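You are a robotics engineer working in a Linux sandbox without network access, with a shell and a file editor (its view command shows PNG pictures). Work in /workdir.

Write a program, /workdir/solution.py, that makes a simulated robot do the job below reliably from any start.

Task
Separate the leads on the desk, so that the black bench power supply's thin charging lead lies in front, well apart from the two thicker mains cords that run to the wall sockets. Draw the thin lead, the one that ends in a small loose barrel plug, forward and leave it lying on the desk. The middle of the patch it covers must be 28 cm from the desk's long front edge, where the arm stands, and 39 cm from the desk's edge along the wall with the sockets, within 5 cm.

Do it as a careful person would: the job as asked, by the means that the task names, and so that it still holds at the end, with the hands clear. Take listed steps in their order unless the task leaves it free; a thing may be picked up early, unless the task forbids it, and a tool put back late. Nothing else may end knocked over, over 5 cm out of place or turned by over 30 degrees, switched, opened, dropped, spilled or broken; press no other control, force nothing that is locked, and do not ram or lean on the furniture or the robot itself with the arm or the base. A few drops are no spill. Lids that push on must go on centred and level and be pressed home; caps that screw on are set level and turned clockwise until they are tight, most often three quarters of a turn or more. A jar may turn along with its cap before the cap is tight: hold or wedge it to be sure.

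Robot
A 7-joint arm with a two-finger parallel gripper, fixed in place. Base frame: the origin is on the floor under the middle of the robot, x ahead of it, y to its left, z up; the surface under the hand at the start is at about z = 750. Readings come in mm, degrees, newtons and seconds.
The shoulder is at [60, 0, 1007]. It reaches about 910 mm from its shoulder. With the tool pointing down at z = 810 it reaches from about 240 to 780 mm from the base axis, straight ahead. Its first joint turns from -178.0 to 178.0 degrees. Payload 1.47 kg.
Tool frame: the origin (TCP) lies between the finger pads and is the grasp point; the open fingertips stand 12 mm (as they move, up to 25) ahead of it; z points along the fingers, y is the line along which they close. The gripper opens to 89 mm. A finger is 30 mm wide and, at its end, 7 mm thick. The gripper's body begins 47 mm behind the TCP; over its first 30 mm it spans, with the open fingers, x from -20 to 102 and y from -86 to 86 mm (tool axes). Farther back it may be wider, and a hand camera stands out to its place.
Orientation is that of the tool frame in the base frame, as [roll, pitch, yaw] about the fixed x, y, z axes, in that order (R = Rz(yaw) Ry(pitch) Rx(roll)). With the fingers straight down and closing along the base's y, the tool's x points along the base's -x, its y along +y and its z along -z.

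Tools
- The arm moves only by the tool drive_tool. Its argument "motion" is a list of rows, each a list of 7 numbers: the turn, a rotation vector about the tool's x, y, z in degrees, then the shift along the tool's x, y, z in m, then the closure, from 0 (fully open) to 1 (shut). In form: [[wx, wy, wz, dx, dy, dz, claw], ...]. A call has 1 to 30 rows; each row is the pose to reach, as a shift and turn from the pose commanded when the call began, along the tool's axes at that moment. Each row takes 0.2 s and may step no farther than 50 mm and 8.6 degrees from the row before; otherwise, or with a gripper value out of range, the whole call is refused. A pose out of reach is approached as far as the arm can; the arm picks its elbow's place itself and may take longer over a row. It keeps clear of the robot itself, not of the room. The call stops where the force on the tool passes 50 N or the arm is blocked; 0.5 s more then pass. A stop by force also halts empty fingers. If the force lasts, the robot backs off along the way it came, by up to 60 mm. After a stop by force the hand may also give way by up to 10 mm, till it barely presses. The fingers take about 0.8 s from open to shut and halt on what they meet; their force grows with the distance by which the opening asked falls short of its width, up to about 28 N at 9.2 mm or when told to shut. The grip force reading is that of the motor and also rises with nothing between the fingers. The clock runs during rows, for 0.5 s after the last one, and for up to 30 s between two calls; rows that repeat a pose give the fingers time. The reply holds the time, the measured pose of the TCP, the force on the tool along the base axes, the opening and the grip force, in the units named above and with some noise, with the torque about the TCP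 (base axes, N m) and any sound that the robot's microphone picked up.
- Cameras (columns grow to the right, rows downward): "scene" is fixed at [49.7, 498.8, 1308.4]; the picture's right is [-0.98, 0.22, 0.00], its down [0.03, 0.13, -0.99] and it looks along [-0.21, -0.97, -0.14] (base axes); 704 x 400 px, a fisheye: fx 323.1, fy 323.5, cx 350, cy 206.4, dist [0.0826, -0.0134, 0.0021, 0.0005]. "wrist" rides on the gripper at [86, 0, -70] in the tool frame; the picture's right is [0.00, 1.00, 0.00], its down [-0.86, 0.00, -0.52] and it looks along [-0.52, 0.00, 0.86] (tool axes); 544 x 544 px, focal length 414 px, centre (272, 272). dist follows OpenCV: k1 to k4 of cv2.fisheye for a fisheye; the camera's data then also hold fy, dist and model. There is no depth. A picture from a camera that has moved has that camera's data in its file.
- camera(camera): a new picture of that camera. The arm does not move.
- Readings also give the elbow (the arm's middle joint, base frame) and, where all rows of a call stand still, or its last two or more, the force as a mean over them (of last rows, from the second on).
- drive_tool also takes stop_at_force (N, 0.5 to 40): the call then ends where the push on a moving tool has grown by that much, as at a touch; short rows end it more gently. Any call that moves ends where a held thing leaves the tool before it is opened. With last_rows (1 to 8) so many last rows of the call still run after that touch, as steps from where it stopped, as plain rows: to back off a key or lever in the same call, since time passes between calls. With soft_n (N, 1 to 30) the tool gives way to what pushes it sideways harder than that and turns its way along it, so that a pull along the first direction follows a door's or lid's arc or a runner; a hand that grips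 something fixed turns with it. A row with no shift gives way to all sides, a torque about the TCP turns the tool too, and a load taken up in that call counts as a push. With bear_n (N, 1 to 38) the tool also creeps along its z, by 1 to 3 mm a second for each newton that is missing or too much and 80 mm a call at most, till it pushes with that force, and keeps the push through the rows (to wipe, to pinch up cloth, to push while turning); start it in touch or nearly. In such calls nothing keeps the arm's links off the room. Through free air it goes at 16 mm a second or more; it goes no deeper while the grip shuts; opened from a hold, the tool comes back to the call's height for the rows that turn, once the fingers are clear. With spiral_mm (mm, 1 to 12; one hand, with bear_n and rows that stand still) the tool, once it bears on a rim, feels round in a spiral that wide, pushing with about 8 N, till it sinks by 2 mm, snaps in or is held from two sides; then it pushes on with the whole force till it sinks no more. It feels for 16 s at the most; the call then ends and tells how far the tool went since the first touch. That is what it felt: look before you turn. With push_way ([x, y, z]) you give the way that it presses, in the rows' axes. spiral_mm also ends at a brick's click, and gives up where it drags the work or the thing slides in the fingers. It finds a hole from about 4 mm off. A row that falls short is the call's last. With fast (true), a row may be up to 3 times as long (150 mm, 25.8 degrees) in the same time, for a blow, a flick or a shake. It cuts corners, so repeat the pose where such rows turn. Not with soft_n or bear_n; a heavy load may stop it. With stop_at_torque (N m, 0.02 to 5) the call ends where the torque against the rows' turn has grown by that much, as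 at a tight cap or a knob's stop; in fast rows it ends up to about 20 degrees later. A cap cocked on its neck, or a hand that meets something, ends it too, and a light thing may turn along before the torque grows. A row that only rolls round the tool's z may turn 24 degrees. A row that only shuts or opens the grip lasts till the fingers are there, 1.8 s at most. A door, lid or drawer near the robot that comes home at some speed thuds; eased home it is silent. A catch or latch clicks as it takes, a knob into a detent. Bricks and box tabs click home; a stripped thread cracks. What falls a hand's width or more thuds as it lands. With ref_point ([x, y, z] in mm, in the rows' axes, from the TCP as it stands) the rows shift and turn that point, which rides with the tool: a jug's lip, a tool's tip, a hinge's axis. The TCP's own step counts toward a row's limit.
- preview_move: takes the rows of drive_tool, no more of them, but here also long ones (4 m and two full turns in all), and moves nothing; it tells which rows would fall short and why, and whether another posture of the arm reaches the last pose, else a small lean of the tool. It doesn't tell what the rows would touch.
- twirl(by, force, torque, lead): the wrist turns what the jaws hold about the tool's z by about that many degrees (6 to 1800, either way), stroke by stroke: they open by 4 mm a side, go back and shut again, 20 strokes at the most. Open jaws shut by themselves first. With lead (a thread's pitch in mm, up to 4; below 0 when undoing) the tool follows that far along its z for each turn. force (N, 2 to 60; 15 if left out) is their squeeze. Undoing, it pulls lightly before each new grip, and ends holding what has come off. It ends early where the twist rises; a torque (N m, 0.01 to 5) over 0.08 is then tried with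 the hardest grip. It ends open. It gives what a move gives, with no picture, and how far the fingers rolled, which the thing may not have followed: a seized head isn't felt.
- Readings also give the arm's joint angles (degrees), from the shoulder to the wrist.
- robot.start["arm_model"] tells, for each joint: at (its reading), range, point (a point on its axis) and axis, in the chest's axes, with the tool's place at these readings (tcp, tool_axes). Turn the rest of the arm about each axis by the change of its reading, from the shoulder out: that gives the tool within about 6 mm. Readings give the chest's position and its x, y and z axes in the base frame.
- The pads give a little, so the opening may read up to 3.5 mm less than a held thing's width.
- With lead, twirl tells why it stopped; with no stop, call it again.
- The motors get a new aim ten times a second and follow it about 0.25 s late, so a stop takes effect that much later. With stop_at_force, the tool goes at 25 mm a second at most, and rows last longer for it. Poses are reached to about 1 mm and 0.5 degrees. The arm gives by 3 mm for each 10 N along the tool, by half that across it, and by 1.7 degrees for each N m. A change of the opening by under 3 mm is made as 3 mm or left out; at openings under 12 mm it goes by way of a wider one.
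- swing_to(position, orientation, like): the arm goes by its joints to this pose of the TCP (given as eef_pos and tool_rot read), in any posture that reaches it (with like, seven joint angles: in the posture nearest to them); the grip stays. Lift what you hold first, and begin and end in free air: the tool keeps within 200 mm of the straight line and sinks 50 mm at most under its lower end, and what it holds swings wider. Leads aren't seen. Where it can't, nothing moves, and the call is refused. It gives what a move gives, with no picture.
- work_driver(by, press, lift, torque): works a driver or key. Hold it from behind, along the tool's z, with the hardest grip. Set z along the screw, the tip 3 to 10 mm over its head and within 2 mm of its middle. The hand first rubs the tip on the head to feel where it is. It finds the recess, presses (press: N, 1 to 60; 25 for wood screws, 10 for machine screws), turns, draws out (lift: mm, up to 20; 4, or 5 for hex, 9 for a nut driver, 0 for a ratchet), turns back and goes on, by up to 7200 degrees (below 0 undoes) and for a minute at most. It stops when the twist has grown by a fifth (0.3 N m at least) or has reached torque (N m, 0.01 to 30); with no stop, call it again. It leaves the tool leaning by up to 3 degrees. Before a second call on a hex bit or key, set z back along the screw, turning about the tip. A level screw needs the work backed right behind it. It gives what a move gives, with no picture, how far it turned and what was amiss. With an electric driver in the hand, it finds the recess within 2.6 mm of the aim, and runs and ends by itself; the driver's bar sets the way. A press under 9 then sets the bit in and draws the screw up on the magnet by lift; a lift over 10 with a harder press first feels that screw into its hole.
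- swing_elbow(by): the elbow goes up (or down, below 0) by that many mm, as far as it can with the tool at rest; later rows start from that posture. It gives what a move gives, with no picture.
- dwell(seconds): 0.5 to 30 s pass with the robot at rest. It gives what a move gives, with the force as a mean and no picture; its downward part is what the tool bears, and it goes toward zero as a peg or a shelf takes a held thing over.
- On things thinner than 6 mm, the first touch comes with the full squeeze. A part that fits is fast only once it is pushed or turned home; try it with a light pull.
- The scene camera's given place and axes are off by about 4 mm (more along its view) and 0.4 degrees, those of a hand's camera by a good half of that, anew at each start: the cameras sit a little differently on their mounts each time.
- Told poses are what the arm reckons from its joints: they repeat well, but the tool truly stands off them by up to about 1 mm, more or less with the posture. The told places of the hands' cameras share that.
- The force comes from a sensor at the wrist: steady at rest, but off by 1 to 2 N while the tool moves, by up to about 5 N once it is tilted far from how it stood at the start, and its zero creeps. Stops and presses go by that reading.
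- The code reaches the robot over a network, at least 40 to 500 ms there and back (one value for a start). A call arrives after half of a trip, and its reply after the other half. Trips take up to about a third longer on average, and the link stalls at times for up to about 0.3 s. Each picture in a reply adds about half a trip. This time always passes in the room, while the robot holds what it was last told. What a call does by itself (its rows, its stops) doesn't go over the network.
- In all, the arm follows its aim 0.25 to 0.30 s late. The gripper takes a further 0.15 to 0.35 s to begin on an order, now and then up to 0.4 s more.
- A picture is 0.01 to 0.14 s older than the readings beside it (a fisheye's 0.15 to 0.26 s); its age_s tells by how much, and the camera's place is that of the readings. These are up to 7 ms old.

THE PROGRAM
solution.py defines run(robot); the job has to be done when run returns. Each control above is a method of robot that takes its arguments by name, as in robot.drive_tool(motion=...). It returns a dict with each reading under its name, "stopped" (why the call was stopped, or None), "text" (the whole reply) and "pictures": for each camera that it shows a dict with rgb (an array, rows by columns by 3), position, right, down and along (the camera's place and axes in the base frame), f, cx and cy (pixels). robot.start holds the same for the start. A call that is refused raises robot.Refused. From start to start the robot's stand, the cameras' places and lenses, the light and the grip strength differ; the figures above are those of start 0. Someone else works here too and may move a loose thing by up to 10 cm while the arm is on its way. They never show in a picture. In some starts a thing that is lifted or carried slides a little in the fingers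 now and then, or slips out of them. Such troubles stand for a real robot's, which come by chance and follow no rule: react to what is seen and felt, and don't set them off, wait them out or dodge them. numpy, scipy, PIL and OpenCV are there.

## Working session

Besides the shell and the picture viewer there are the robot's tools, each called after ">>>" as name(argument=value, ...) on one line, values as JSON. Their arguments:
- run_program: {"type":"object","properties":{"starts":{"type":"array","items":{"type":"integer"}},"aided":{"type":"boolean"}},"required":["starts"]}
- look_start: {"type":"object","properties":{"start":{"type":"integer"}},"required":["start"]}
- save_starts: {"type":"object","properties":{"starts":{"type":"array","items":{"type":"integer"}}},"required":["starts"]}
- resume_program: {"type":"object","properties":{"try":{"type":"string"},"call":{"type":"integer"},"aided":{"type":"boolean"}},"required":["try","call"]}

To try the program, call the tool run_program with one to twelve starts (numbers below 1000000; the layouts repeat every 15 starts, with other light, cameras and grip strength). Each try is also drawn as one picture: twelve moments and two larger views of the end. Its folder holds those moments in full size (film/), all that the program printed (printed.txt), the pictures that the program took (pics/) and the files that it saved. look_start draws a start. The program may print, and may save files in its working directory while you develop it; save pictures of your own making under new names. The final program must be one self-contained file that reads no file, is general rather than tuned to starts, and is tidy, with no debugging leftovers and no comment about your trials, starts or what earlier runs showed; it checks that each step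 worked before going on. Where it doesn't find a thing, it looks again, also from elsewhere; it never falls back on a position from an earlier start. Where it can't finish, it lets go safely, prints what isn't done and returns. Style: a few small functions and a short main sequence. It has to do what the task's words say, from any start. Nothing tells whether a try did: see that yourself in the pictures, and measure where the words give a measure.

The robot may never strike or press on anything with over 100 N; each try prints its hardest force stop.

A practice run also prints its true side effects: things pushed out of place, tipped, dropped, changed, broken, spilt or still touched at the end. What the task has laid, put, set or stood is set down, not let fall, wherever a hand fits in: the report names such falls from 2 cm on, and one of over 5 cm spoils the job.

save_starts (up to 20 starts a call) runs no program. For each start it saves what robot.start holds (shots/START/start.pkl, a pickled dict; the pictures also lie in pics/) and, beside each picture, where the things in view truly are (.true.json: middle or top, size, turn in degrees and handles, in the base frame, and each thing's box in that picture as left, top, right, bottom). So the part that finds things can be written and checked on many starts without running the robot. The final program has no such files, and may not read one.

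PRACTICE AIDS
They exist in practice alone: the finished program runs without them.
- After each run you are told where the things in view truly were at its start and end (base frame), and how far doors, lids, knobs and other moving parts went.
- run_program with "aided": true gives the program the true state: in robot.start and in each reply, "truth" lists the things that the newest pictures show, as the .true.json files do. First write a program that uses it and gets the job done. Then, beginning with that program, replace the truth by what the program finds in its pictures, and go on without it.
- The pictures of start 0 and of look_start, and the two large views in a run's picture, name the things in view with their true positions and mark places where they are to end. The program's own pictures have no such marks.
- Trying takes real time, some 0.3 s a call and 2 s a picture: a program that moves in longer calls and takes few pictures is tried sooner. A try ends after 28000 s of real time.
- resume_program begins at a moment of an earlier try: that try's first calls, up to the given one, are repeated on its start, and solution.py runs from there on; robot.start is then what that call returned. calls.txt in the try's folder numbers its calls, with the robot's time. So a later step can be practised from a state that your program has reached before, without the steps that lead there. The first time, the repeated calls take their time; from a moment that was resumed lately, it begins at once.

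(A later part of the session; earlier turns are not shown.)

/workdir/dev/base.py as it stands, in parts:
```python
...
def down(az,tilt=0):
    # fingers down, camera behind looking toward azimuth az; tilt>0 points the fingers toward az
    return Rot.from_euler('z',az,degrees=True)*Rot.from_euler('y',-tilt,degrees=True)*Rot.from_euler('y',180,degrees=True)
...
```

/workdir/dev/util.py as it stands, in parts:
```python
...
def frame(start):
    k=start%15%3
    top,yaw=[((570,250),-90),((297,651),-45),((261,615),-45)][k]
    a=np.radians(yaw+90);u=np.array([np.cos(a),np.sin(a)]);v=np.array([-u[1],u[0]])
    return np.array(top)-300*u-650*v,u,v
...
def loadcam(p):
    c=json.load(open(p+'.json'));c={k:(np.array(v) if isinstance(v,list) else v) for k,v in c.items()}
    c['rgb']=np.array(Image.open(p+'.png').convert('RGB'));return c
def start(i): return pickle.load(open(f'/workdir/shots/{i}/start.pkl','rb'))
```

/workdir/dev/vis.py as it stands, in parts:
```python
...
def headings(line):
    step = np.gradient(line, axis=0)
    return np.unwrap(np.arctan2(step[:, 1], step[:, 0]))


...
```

View /workdir/pics/o.png

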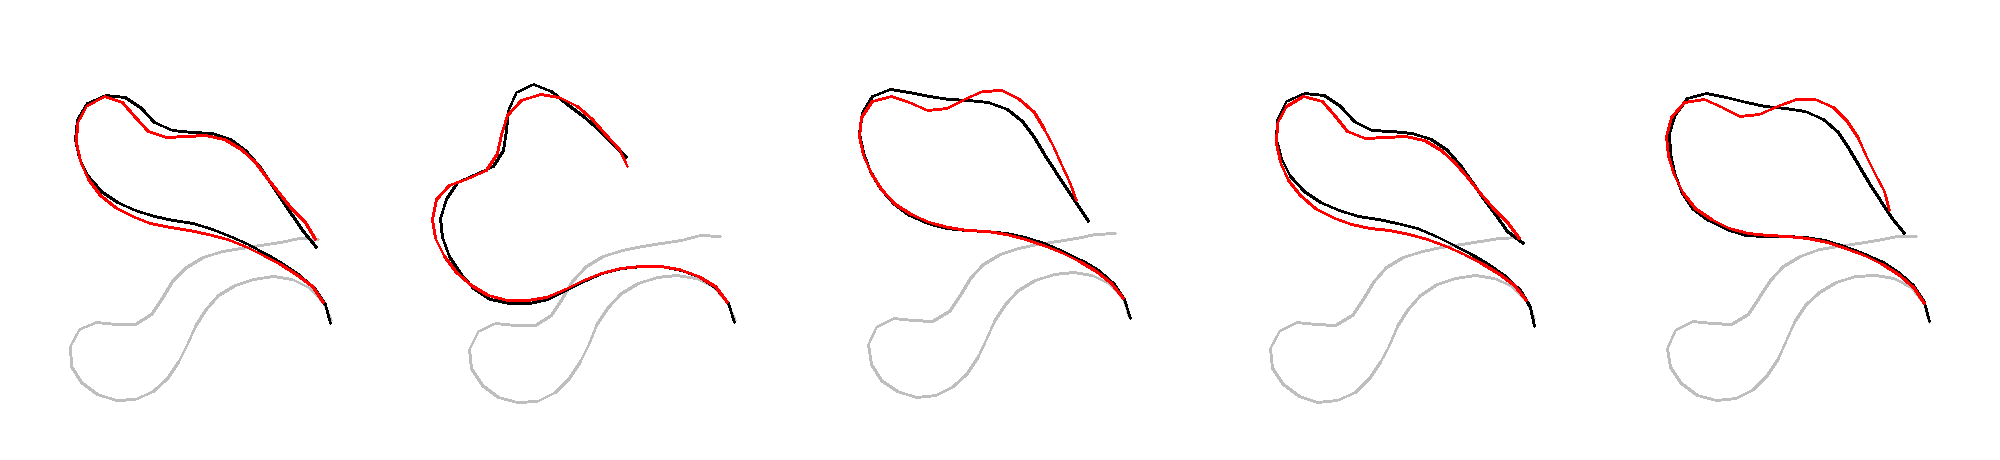

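```bash
cd /workdir; cat > solution.py <<'E'
"""Draw the bench supply's thin charging lead forward, well clear of the mains cords.

The hand camera finds the desk's edges, the lead and the things round it. A small elastic model
of the lead chooses where to pinch it and where to draw it. The result is measured, and mended by
further drags where needed. Lengths are in mm, angles in radians, places in the base frame.
"""
from collections import namedtuple

import cv2
import numpy as np
from scipy import ndimage
from scipy.spatial.transform import Rotation

DESK_Z = 750.0
FROM_FRONT, FROM_WALL = 280.0, 390.0  # where the lead's middle is to lie
TOLERANCE, AIM = 50.0, 28.0           # the miss allowed, and the miss that is left unmended
APART = 75.0                          # least distance from the mains cords
MAX_DRAGS = 8

SHOULDER, REACH = np.array([60.0, 0.0]), 700.0  # with the fingers down
TIP, HOVER = 25.0, 150.0              # fingertips ahead of the TCP; TCP over the desk on the way
JAW, FULL_JAW = 28.0, 89.0            # opening round the lead, and the widest
BODY_HEIGHT = 60.0                    # lower things pass under the hand's body and camera
FINGER_DISCS = np.array([[0, 16, 26], [0, -16, 26]])            # tool x, y and radius
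BODY_DISCS = np.array([[0, 25, 48], [0, -25, 48], [80, 0, 42]])

LINKS = 34                            # of the lead's model
STIFFNESS = 1e6                       # bending stiffness over friction per length, mm^3

Desk = namedtuple("Desk", "goal axes")  # axes: away from the front edge, away from the wall
Scene = namedtuple("Scene", "area lead cords low_room high_room")
Drag = namedtuple("Drag", "start heading end turn")  # heading: that of the tool's x


class Unfinished(Exception):
    """The job can't be carried on."""


# Geometry

def unit(angle):
    return np.stack([np.cos(angle), np.sin(angle)], -1)


def bearing(vector):
    return np.arctan2(vector[..., 1], vector[..., 0])


def norm(vector):
    return np.linalg.norm(vector, axis=-1)


def wrapped(angle):
    return (angle + np.pi) % (2 * np.pi) - np.pi


def length(line):
    return norm(np.diff(line, axis=0)).sum()


def link_angles(line):
    return np.unwrap(bearing(np.diff(line, axis=0)))


def resampled(line, count):
    run = np.r_[0, np.cumsum(norm(np.diff(line, axis=0)))]
    return np.stack([np.interp(np.linspace(0, run[-1], count), run, c) for c in line.T], -1)


class Area:
    """A square of the desk's plane, one cell to the millimetre."""

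    def __init__(self, centre, half):
        self.origin = centre - half
        self.xy = self.origin + np.moveaxis(np.mgrid[:2 * half, :2 * half], 0, -1)

    def flatten(self, cam, image, height=0.0):
        """What a picture shows in each cell, taken at that height over the desk."""
        ray = np.dstack([self.xy, np.full(self.xy.shape[:2], DESK_Z + height)]) - cam["position"]
        scale = cam["f"] / np.maximum(ray @ cam["along"], 1e-3)
        col = cam["cx"] - 0.5 + scale * (ray @ cam["right"])
        row = cam["cy"] - 0.5 + scale * (ray @ cam["down"])
        return cv2.remap(np.float32(image), np.float32(col), np.float32(row), cv2.INTER_LINEAR)

    def in_any(self, cams, mask_of, height=0.0):
        return np.any([self.flatten(cam, mask_of(cam), height) > 0.5 for cam in cams], 0)

    def at(self, layer, points):
        return ndimage.map_coordinates(layer, np.moveaxis(points - self.origin, -1, 0), np.float32, order=1)

    def draw(self, layer, line, value, width):
        cv2.polylines(layer, [np.int32(np.round(line - self.origin)[:, ::-1])], False, value, width)


# The arm

class Arm:
    def __init__(self, robot):
        self.robot, self.state, self.claw = robot, robot.start, 0.0
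        cam, to_tool = robot.start["pictures"]["wrist"], self.rotation.inv()
        self.eye = to_tool.apply(cam["position"] - self.position)
        self.eye_axes = to_tool * Rotation.from_matrix(np.c_[cam["right"], cam["down"], cam["along"]])

    @property
    def position(self):
        return np.array(self.state["eef_pos"], float)

    @property
    def rotation(self):
        return Rotation.from_euler("xyz", self.state["tool_rot"], degrees=True)

    def move(self, position, rotation=None, step=35.0, **guard):
        """Go straight to a pose, and tell whether the hand got there."""
        to_tool = self.rotation.inv()
        shift = to_tool.apply(position - self.position)
        turn = np.zeros(3) if rotation is None else (to_tool * rotation).as_rotvec(degrees=True)
        count = int(np.clip(np.ceil(max(norm(shift) / step, norm(turn) / 7)), 1, 30))
        rows = [np.r_[turn * k / count, shift * k / count / 1000, self.claw].tolist() for k in range(1, count + 1)]
        self.state = self.robot.drive_tool(motion=rows, **guard)
        return not self.state["stopped"] and norm(self.position - position) < 6

    def to_height(self, height, **manner):
        return self.move(np.r_[self.position[:2], DESK_Z + height], **manner)

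    def grip(self, opening):
        self.claw = 1 - opening / FULL_JAW
        self.state = self.robot.drive_tool(motion=[[0, 0, 0, 0, 0, 0, self.claw]])

    def picture(self):
        return self.robot.camera(camera="wrist")["pictures"]["wrist"]

    def look(self, place, height, heading, lean=0.0):
        """A picture straight down from over a place, its top toward heading, or leaning sideways."""
        camera = Rotation.from_euler("ZXY", [heading - np.pi / 2, np.pi, lean])
        tool = camera * self.eye_axes.inv()
        self.move(np.r_[place, DESK_Z + height] - tool.apply(self.eye), tool)
        if self.state["stopped"]:
            raise Unfinished("the arm was stopped on its way to look at the desk")
        return self.picture()


def fingers_down(heading):
    return Rotation.from_euler("ZX", [heading, np.pi])


# Seeing the desk

def past_fingers(cam):
    """The part of a picture that the open fingers leave free."""
    row, col = np.indices(cam["rgb"].shape[:2])
    return (row - cam["cy"] < 0.15 * cam["f"]) | (abs(col - cam["cx"]) < 0.32 * cam["f"])


def wood(cam):
    """The pixels that have the desk top's colour, in light or shade."""
    red, green, blue = np.moveaxis(cv2.GaussianBlur(np.float32(cam["rgb"]), (0, 0), 1.0), -1, 0)
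    warmth, tint = red - blue, np.log((red + 10) / (blue + 10))
    warm = (warmth > 25) & (red > green) & (red - green < 0.6 * warmth) & past_fingers(cam)
    sure = warm & (tint > 0.5)
    if not sure.any():
        return sure
    return warm & (warmth > 0.45 * np.median(warmth[sure])) & (tint < np.median(tint[sure]) + 0.25)


def straight_edge(area, cams, angles, least_offset=-np.inf):
    """The desk's longest straight outer edge with an inward normal at one of these angles.

    Returns the normal and the points on the edge, or None.
    """
    top = ndimage.binary_opening(area.in_any(cams, wood), iterations=3)
    rim = area.xy[top & ~ndimage.binary_erosion(top | ~area.in_any(cams, past_fingers))]
    body, best, points = area.xy[::8, ::8][top[::8, ::8]], None, []
    for normal in unit(angles) if len(body) else []:
        depth, outermost = rim @ normal, np.percentile(body @ normal, 2)
        counts, cuts = np.histogram(depth[depth > least_offset], outermost + np.arange(-150, 10, 2))
        near = rim[abs(depth - cuts[counts.argmax()] - 1) < 2.5]
        if counts.any() and len(near) > len(points):
            best, points = normal, near
    if len(points) < 120:
        return None
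    across = np.linalg.eigh(np.cov(points.T))[1][:, 0]
    return across * np.sign(across @ best), points


def has_wall(area, cams, normal, points):
    """Whether a pale wall lies beyond an edge, rather than the dark floor."""
    blue = np.max([area.flatten(cam, cam["rgb"][..., 2]) for cam in cams], 0)
    beyond, within = (np.median(area.at(blue, points + step * normal)) for step in (-45, 15))
    return beyond > 1.2 * within


def find_desk(arm):
    """Find the front edge and the end at the wall, and from them the lead's goal."""
    heading = bearing(arm.position)
    arm.move(np.r_[320 * unit(heading), DESK_Z + 350])
    arm.move(arm.position, arm.rotation * Rotation.from_euler("z", -arm.state["joint angles"][6], degrees=True))
    area, cams, around = Area(np.zeros(2), 900), [], np.radians(np.arange(-75, 75, 0.5))
    for lean in (0.0, 0.4, -0.4):
        cams.append(arm.look(360 * unit(heading), 480, heading, lean))
        if front := straight_edge(area, cams, heading + around, 100):
            break
    else:
        raise Unfinished("the desk's front edge was not found")
    heading, offset = bearing(front[0]), front[1].mean(0) @ front[0]
    for depth, lean in ((200, 0.5), (120, 0.7), (280, 0.35)):
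        cams += [arm.look((offset + depth) * unit(heading), 500, heading, side * lean) for side in (-1, 1)]
        front = straight_edge(area, cams, heading + around / 20, 100)
        for side in (1, -1):
            end = straight_edge(area, cams, heading + side * np.pi / 2 + around / 20)
            if front and end and has_wall(area, cams, *end):
                axes = np.array([front[0], unit(bearing(front[0]) + side * np.pi / 2)])
                goal = [front[1].mean(0) @ axes[0] + FROM_FRONT, end[1].mean(0) @ axes[1] + FROM_WALL]
                return Desk(goal @ axes, axes)
    raise Unfinished("the desk's edge along the wall was not found")


# Seeing the leads

def thin_darkness(cam):
    """How much darker each pixel is than the desk on both sides of it, from 0 to 1."""
    red = cv2.GaussianBlur(np.float32(cam["rgb"][..., 0]), (0, 0), 0.7)
    size = int(22 * cam["f"] / (cam["position"][2] - DESK_Z)) | 1
    ground = cv2.morphologyEx(red, cv2.MORPH_CLOSE, cv2.getStructuringElement(cv2.MORPH_ELLIPSE, (size, size)))
    return (1 - red / (ground + 1)) * (ground > 0.35 * np.percentile(red, 75)) * past_fingers(cam)


def follow(area, ink, point, heading):
    """Walk along a dark line to its end."""
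    path, turns = [point], np.radians(np.arange(-36, 37, 3))
    while len(path) < 300:
        ahead = path[-1] + unit(heading + turns)[:, None] * np.arange(2, 11, 2)[:, None]
        score = area.at(ink, ahead).mean(1) - 0.1 * turns ** 2
        if score.max() < 0.26:
            break
        heading += turns[score.argmax()]
        path.append(path[-1] + 4 * unit(heading))
    return np.array(path)


def dark_lines(area, cam):
    """The dark lines that a picture shows on the bare desk, each as rows of x, y and width."""
    ink, bare = area.flatten(cam, thin_darkness(cam), 2), area.flatten(cam, wood(cam))
    ridge = cv2.GaussianBlur(ink, (0, 0), 1.0)
    untraced, lines, ways = ridge.copy(), [], np.radians(np.arange(0, 180, 5))
    while untraced.max() > 0.4:
        seed = area.xy[np.unravel_index(untraced.argmax(), ink.shape)]
        way = ways[area.at(ridge, seed + unit(ways)[:, None] * np.arange(-12, 13, 3)[:, None]).sum(1).argmax()]
        line = np.vstack([follow(area, ridge, seed, way + np.pi)[::-1], follow(area, ridge, seed, way)])
        area.draw(untraced, line, 0, 22)
        if length(line) > 60:
            line = resampled(line, int(length(line) / 4))
            sideways = unit(bearing(np.gradient(line, axis=0)) + np.pi / 2)
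            across = line[:, None] + sideways[:, None] * np.arange(-8, 9)[:, None]
            if area.at(bare, across[:, [0, -1]]).min(1).mean() > 0.6:
                lines.append(np.c_[line, np.maximum(area.at(ink, across) - 0.1, 0).sum(1) / 0.7])
    return lines


def is_thin(line):
    return np.median(line[:, 2]) < 5


def charging_lead(lines):
    """The thin line that ends in a plug, plug last and joined up over short hidden stretches."""
    pieces = sorted(filter(is_thin, lines), key=len, reverse=True)
    if not pieces:
        return None
    lead = pieces[0]
    for piece in pieces[1:]:
        pairs = [(a, b) for a in (lead, lead[::-1]) for b in (piece, piece[::-1])]
        a, b = min(pairs, key=lambda pair: norm(pair[0][-1, :2] - pair[1][0, :2]))
        if norm(a[-1, :2] - b[0, :2]) < 50 and norm(a[:, :2] - b[len(b) // 2, :2]).min() > 8:
            lead = np.vstack([a, b])
    if lead[:9, 2].mean() > lead[-9:, 2].mean():
        lead = lead[::-1]
    return lead[:, :2] if lead[-9:, 2].mean() > 1.7 * np.median(lead[:, 2]) else None


def room(free, speck):
    """Each cell's distance from the nearest thing bigger than a speck; below 0 inside one."""
    things = ndimage.binary_opening(free == 0, iterations=speck)
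    return ndimage.distance_transform_edt(~things) - ndimage.distance_transform_edt(things)


def read_scene(area, cams, least_length):
    """The lead, the cords and the free room; None unless the lead shows from supply to plug."""
    traced = [dark_lines(area, cam) for cam in cams]
    high_room = room(area.in_any(cams, wood, BODY_HEIGHT), 5)
    leads = [lead for lead in map(charging_lead, traced)
             if lead is not None and length(lead) > least_length and area.at(high_room, lead[:1]) < 35]
    cords = [line[:, :2] for lines in traced for line in lines if not is_thin(line) and len(line) > 30]
    if not leads or not cords:
        return None
    lead = sorted(leads, key=length)[len(leads) // 2]
    free = np.uint8(area.in_any(cams, wood))
    area.draw(free, lead, 1, 10)
    area.draw(free, lead[-10:], 1, 26)
    lead = resampled(ndimage.gaussian_filter1d(lead, 1.5, axis=0, mode="nearest"), LINKS + 1)
    return Scene(area, lead, np.vstack(cords), room(free, 2), high_room)


def inspect(arm, desk, least_length=250.0):
    """Look at the desk round the goal from three sides, and again from elsewhere if need be."""
    area, corners = Area(desk.goal, 420), np.array([[-40, 110], [-40, -110], [60, 0]])
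    arm.grip(FULL_JAW)
    for shift, height in (((0, 0), 450), ((50, 40), 500), ((10, -40), 400)):
        cams = [arm.look(desk.goal + (corner + shift) @ desk.axes, height, bearing(desk.axes[0]))
                for corner in corners]
        if scene := read_scene(area, cams, least_length):
            return scene
    raise Unfinished("the charging lead could not be made out from end to end")


def misses(lead, desk):
    """How far from the goal lie the lead's mean place and the middle of its extent."""
    offsets = (lead - desk.goal) @ desk.axes.T
    return norm(offsets.mean(-2)), norm(offsets.min(-2) + offsets.max(-2)) / 2


def cord_gap(lead, cords):
    return norm(lead[..., None, :] - cords[::4]).min((-1, -2))


# Planning a drag

def simulate(lead, rest, link, shift, turn, steps=8):
    """The lead's shapes, step by step, as links are pinched, moved, turned and then let go.

    It is a springy chain, fixed at the supply and rubbing on the desk; each step lets it settle.
    """
    size, index = length(lead) / LINKS, np.arange(LINKS)
    bend = np.eye(LINKS) - np.eye(LINKS, k=-1)
    spring = STIFFNESS / size * bend.T @ bend
    rub = size * np.where(index < LINKS - 2, 1, 4)
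    held = (index == link[:, None]) | (index == link[:, None] - 1)

    def nodes(angles):
        return lead[0] + size * np.cumsum(unit(angles), 1)

    def onward(values):
        return np.cumsum(values[:, ::-1], 1)[:, ::-1]

    angles = np.tile(link_angles(lead), (len(link), 1))
    rest = angles[0, 0] - wrapped(angles[0, 0] - rest[0]) + rest - rest[0]
    shapes = [nodes(angles)]
    pinch = shapes[0][held].reshape(-1, 2, 2).mean(1, keepdims=True)
    lever = shapes[0] - pinch
    for step in range(1, steps + 3):
        part, holding = step / steps, held & (step <= steps)
        carried = pinch + part * shift[:, None] + norm(lever)[..., None] * unit(bearing(lever) + part * turn[:, None])
        aim = np.where(holding[..., None], carried, shapes[-1])
        for least_slip in (5.0, 0.5, 0.5, 0.5):
            slip = nodes(angles) - aim
            weight = np.where(holding, 2000.0, rub / np.maximum(norm(slip), least_slip))
            torque = size * (unit(angles + np.pi / 2) * onward(weight[..., None] * slip)).sum(-1)
            lean = np.cos(angles[:, None] - angles[..., None]) * onward(weight)[:, np.maximum.outer(index, index)]
            change = np.linalg.solve(size ** 2 * lean + spring, (torque + (angles - rest) @ spring)[..., None])[..., 0]
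            angles = angles - change / np.maximum(1, abs(change).max(1, keepdims=True) / 0.4)
        shapes.append(nodes(angles))
    return np.array(shapes)


def hand_fits(scene, place, heading):
    """Whether the hand can stand on the desk at these places, with its x at these headings."""
    fits = (norm(place - SHOULDER) < REACH) & (abs(wrapped(heading - bearing(place - SHOULDER))) < 2.2)
    for discs, layer in ((FINGER_DISCS, scene.low_room), (BODY_DISCS, scene.high_room)):
        for x, y, radius in discs:
            fits &= scene.area.at(layer, place + x * unit(heading) + y * unit(heading - np.pi / 2)) > radius
    return fits


def pinches(scene, failed):
    """Rows of link, x, y and heading at which the fingers can straddle the lead and nothing else."""
    fine, found = resampled(scene.lead, 5 * LINKS + 1), []
    for link in range(5, LINKS - 3):
        place, heading = scene.lead[link:link + 2].mean(0), link_angles(scene.lead)[link]
        along, across = abs((fine - place) @ unit(heading)), abs((fine - place) @ unit(heading + np.pi / 2))
        between = (abs(np.arange(len(fine)) / 5 - link - 0.5) < 1.5) & (across < JAW / 2 - 6)
        if (between | (along > 19) | (across > JAW / 2 + 14)).all() and all(norm(place - f) > 12 for f in failed):
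            found += [[link, *place, heading], [link, *place, heading + np.pi]]
    found = np.reshape(found, (-1, 4))
    return found[hand_fits(scene, found[:, 1:3], found[:, 3])]


def can_draw(scene, pinch, end, turn):
    """Whether the hand has room all the way, and the lead stays slack."""
    part = np.linspace(0, 1, 25)[:, None]
    way = pinch[:, 1:3] + part[..., None] * (end - pinch[:, 1:3])
    slack = norm(end - scene.lead[0]) < 0.88 * pinch[:, 0] * length(scene.lead) / LINKS
    return slack & (abs(turn) < 1.2) & hand_fits(scene, way, pinch[:, 3] + part * turn).all(0)


def drawbacks(scene, desk, shapes):
    """The cost of each drag: missing the goal, or coming near things, the cords or the lead itself."""
    final = np.concatenate([np.broadcast_to(scene.lead[0], (shapes.shape[1], 1, 2)), shapes[-1]], 1)
    mean_miss, extent_miss = misses(final, desk)
    space = scene.area.at(scene.low_room, shapes[:, :, 2:])
    crowding = np.maximum(np.minimum(space[0], 22) - space, 0).max((0, 2))
    first, second = np.triu_indices(LINKS, 4)
    tangling = np.maximum(22 - norm(shapes[1:, :, first] - shapes[1:, :, second]).min((0, 2)), 0)
    near_cords = np.maximum(APART + 20 - cord_gap(final, scene.cords), 0)
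    return np.hypot(mean_miss, 0.7 * extent_miss) + 1.5 * crowding + tangling + 0.5 * near_cords


def plan_drag(scene, desk, rest, failed):
    """Search for the best pinch, end place and turn: widely first, then round the best so far."""
    random, grips = np.random.default_rng(0), pinches(scene, failed)
    if not len(grips):
        raise Unfinished("there is no room to pinch the lead")
    grip, end, turn = np.arange(len(grips)), np.tile(desk.goal, (len(grips), 1)), np.zeros(len(grips))
    for spread in (120, 40, 20, 10):
        pick = np.r_[np.arange(len(grip)), random.integers(len(grip), size=4000)]
        scatter = random.normal(size=(len(pick), 3)) * spread * (np.arange(len(pick)) >= len(grip))[:, None]
        grip, end, turn = grip[pick], end[pick] + scatter[:, :2], turn[pick] + scatter[:, 2] / 200
        keep = np.flatnonzero(can_draw(scene, grips[grip], end, turn))[:400]
        if not len(keep):
            raise Unfinished("there is no room to draw the lead")
        grip, end, turn = grip[keep], end[keep], turn[keep]
        shapes = simulate(scene.lead, rest, np.int32(grips[grip, 0]), end - grips[grip, 1:3], turn)
        best = np.argsort(drawbacks(scene, desk, shapes) + 3 * abs(turn))[:spread // 4]
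        grip, end, turn = grip[best], end[best], turn[best]
    return Drag(grips[grip[0], 1:3], grips[grip[0], 3], end[0], turn[0])


# Handling the lead

def lead_under_hand(arm, drag):
    """Where the lead now lies at the planned pinch, or None if it is no longer there."""
    for line in dark_lines(Area(drag.start, 90), arm.picture()):
        line = line[:, :2]
        nearest = np.clip(norm(line - drag.start).argmin(), 2, len(line) - 3)
        way = bearing(line[nearest + 2] - line[nearest - 2])
        if norm(line[nearest] - drag.start) < 10 and abs(np.sin(way - drag.heading)) < 0.35:
            return line[nearest]
    return None


def pinch_lead(arm, drag):
    """Set the fingertips on the desk astride the lead and shut them; tell whether they hold it."""
    hand = fingers_down(drag.heading)
    if not arm.move(np.r_[drag.start, DESK_Z + HOVER], hand) or (place := lead_under_hand(arm, drag)) is None:
        return False
    arm.grip(JAW)
    if not arm.move(np.r_[place, DESK_Z + TIP + 8], hand, stop_at_force=4):
        return False
    arm.move(np.r_[place, DESK_Z + TIP - 6], hand, step=2, stop_at_force=3)
    arm.grip(0)
    return 1.5 < arm.state["width"] < 8


def draw_lead(arm, drag):
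    """Draw the pinched lead just over the desk, ending at any snag or slip, and set it down."""
    on_desk = arm.position[2] - DESK_Z
    arm.to_height(on_desk + 5, step=3)
    if not arm.move(np.r_[drag.end, DESK_Z + on_desk + 5], fingers_down(drag.heading + drag.turn),
                    step=8, stop_at_force=6):
        print("The drag ended early:", arm.state["stopped"])
    arm.to_height(on_desk + 1, step=2, stop_at_force=3)


def let_go(arm):
    """Open the fingers a little and lift them straight off the desk."""
    if arm.position[2] < DESK_Z + HOVER - 10:
        arm.grip(JAW)
        arm.to_height(HOVER, step=15)


def in_place(scene, desk, within):
    mean_miss, extent_miss = misses(scene.lead, desk)
    return mean_miss < within and extent_miss < min(1.4 * within, TOLERANCE) and cord_gap(scene.lead, scene.cords) > APART


def run(robot):
    arm, failed = Arm(robot), []
    try:
        desk = find_desk(arm)
        scene = inspect(arm, desk)
        rest, whole_length = link_angles(scene.lead), length(scene.lead)
        for _ in range(MAX_DRAGS):
            if in_place(scene, desk, AIM):
                break
            drag = plan_drag(scene, desk, rest, failed)
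            if pinch_lead(arm, drag):
                draw_lead(arm, drag)
            else:
                print("The lead was not caught; looking again.")
                failed.append(drag.start)
            let_go(arm)
            scene = inspect(arm, desk, 0.9 * whole_length)
        back, along = (scene.lead.mean(0) - desk.goal) @ desk.axes.T + [FROM_FRONT, FROM_WALL]
        print("Done:" if in_place(scene, desk, TOLERANCE) else "Not done:",
              f"the lead's middle lies {back:.0f} mm from the front edge and {along:.0f} mm from the edge at the wall;",
              f"the lead is {cord_gap(scene.lead, scene.cords):.0f} mm from the mains cords.")
    except (Unfinished, robot.Refused) as reason:
        let_go(arm)
        print(f"Not done: the lead is not known to lie in its place, as {reason}.")
E
cd dev; cat > t5.py <<'E'
import sys; sys.path.insert(0,'/workdir')
import util, glob, time, numpy as np, cv2
from util import loadcam, frame
from PIL import Image
import solution as S
tiles=[]
for i in (0,1,2,4,5,15,16,19,23,31):
    fs=sorted(glob.glob(f'../runs/007_start{i}/pics/*wrist.png')); cams=[loadcam(f[:-4]) for f in fs]
    o,u,v=frame(i); t=time.time()
    area=S.Area(np.zeros(2),900); around=np.radians(np.arange(-75,75,.5)); b=S.bearing(cams[1]['position'])
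    fr=S.straight_edge(area,cams[1:2],b+around,100); h=S.bearing(fr[0])
    s=f"{i} first {np.degrees(h-S.bearing(u)):.2f} {(fr[1].mean(0)-o)@u:.1f} n{len(fr[1])}"
    fr=S.straight_edge(area,cams[1:4],h+around/20,100); s+=f" | front {np.degrees(S.bearing(fr[0])-S.bearing(u)):.2f} {(fr[1].mean(0)-o)@u:.1f} n{len(fr[1])}"
    for side in (1,-1):
        e=S.straight_edge(area,cams[1:4],h+side*np.pi/2+around/20)
        if e:
            blue=np.max([area.flatten(c,c['rgb'][...,2]) for c in cams[1:4]],0); r=lambda e:np.divide(*[np.median(area.at(blue,e[1]+k*e[0])) for k in (-45,15)])
            s+=f" | side{side} {(e[1].mean(0)-o)@v:.1f} n{len(e[1])} wall {r(e):.2f} floor {r(fr):.2f}"
    print(s,round(time.time()-t,1))
    if i in (0,1,2):
        desk=S.Desk(o+260*u+354*v,np.array([u,v])); area=S.Area(desk.goal,420); t=time.time()
        sc=S.read_scene(area,cams[2:6],250); t1=time.time()
        d=S.plan_drag(sc,desk,S.link_angles(sc.lead),[]); g=S.pinches(sc,[])
        k=g[S.norm(g[:,1:3]-d.start).argmin(),0]
        sh=S.simulate(sc.lead,S.link_angles(sc.lead),np.array([int(k)]),(d.end-d.start)[None],np.array([d.turn]))
        print('   ',sorted(set(g[:,0].astype(int).tolist())),k,((d.end-o)@desk.axes.T).round(),np.degrees(d.turn).round(),S.misses(np.vstack([sc.lead[:1],sh[-1,0]]),desk),S.drawbacks(sc,desk,sh),round(t1-t,1),round(time.time()-t1,1))
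        im=area.flatten(cams[5],cams[5]['rgb']).astype(np.uint8); im[sc.low_room<0,2]=160; im[sc.high_room<0,0]=160
        area.draw(im,sc.lead,(0,255,0),1); area.draw(im,sh[-1,0],(255,0,0),2); area.draw(im,np.array([d.start,d.end]),(255,255,255),1)
        for p,hh in ((d.start,d.heading),(d.end,d.heading+d.turn)):
            for x,y,r in S.BODY_DISCS: cv2.circle(im,tuple(np.int32(p+x*S.unit(hh)+y*S.unit(hh-np.pi/2)-area.origin)[::-1].tolist()),int(r),(0,255,255),1)
        tiles.append(im[100:740,100:740])
Image.fromarray(np.hstack(tiles)).save('../pics/o.png')
E
python3 t5.py
```

```text
0 first -0.11 -16.9 n550 | front -0.02 -17.4 n901 | side1 -33.2 n445 wall 1.93 floor 0.78 2.0
    [12, 16, 18, 19, 20, 21, 22, 23] 23.0 [163. 292.] 67.0 (np.float64(5.13544138090458), np.float64(16.001325961394755)) [22.51530158] 0.5 2.6
1 first 0.35 -18.6 n504 | front 0.17 -19.3 n728 | side1 -35.1 n234 wall 2.10 floor 0.72 1.8Traceback (most recent call last):
  File "/workdir/dev/t5.py", line 23, in <module>
    d=S.plan_drag(sc,desk,S.link_angles(sc.lead),[]); g=S.pinches(sc,[])
  File "/workdir/solution.py", line 409, in plan_drag
    raise Unfinished("there is no room to pinch the lead")
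solution.Unfinished: there is no room to pinch the lead
```

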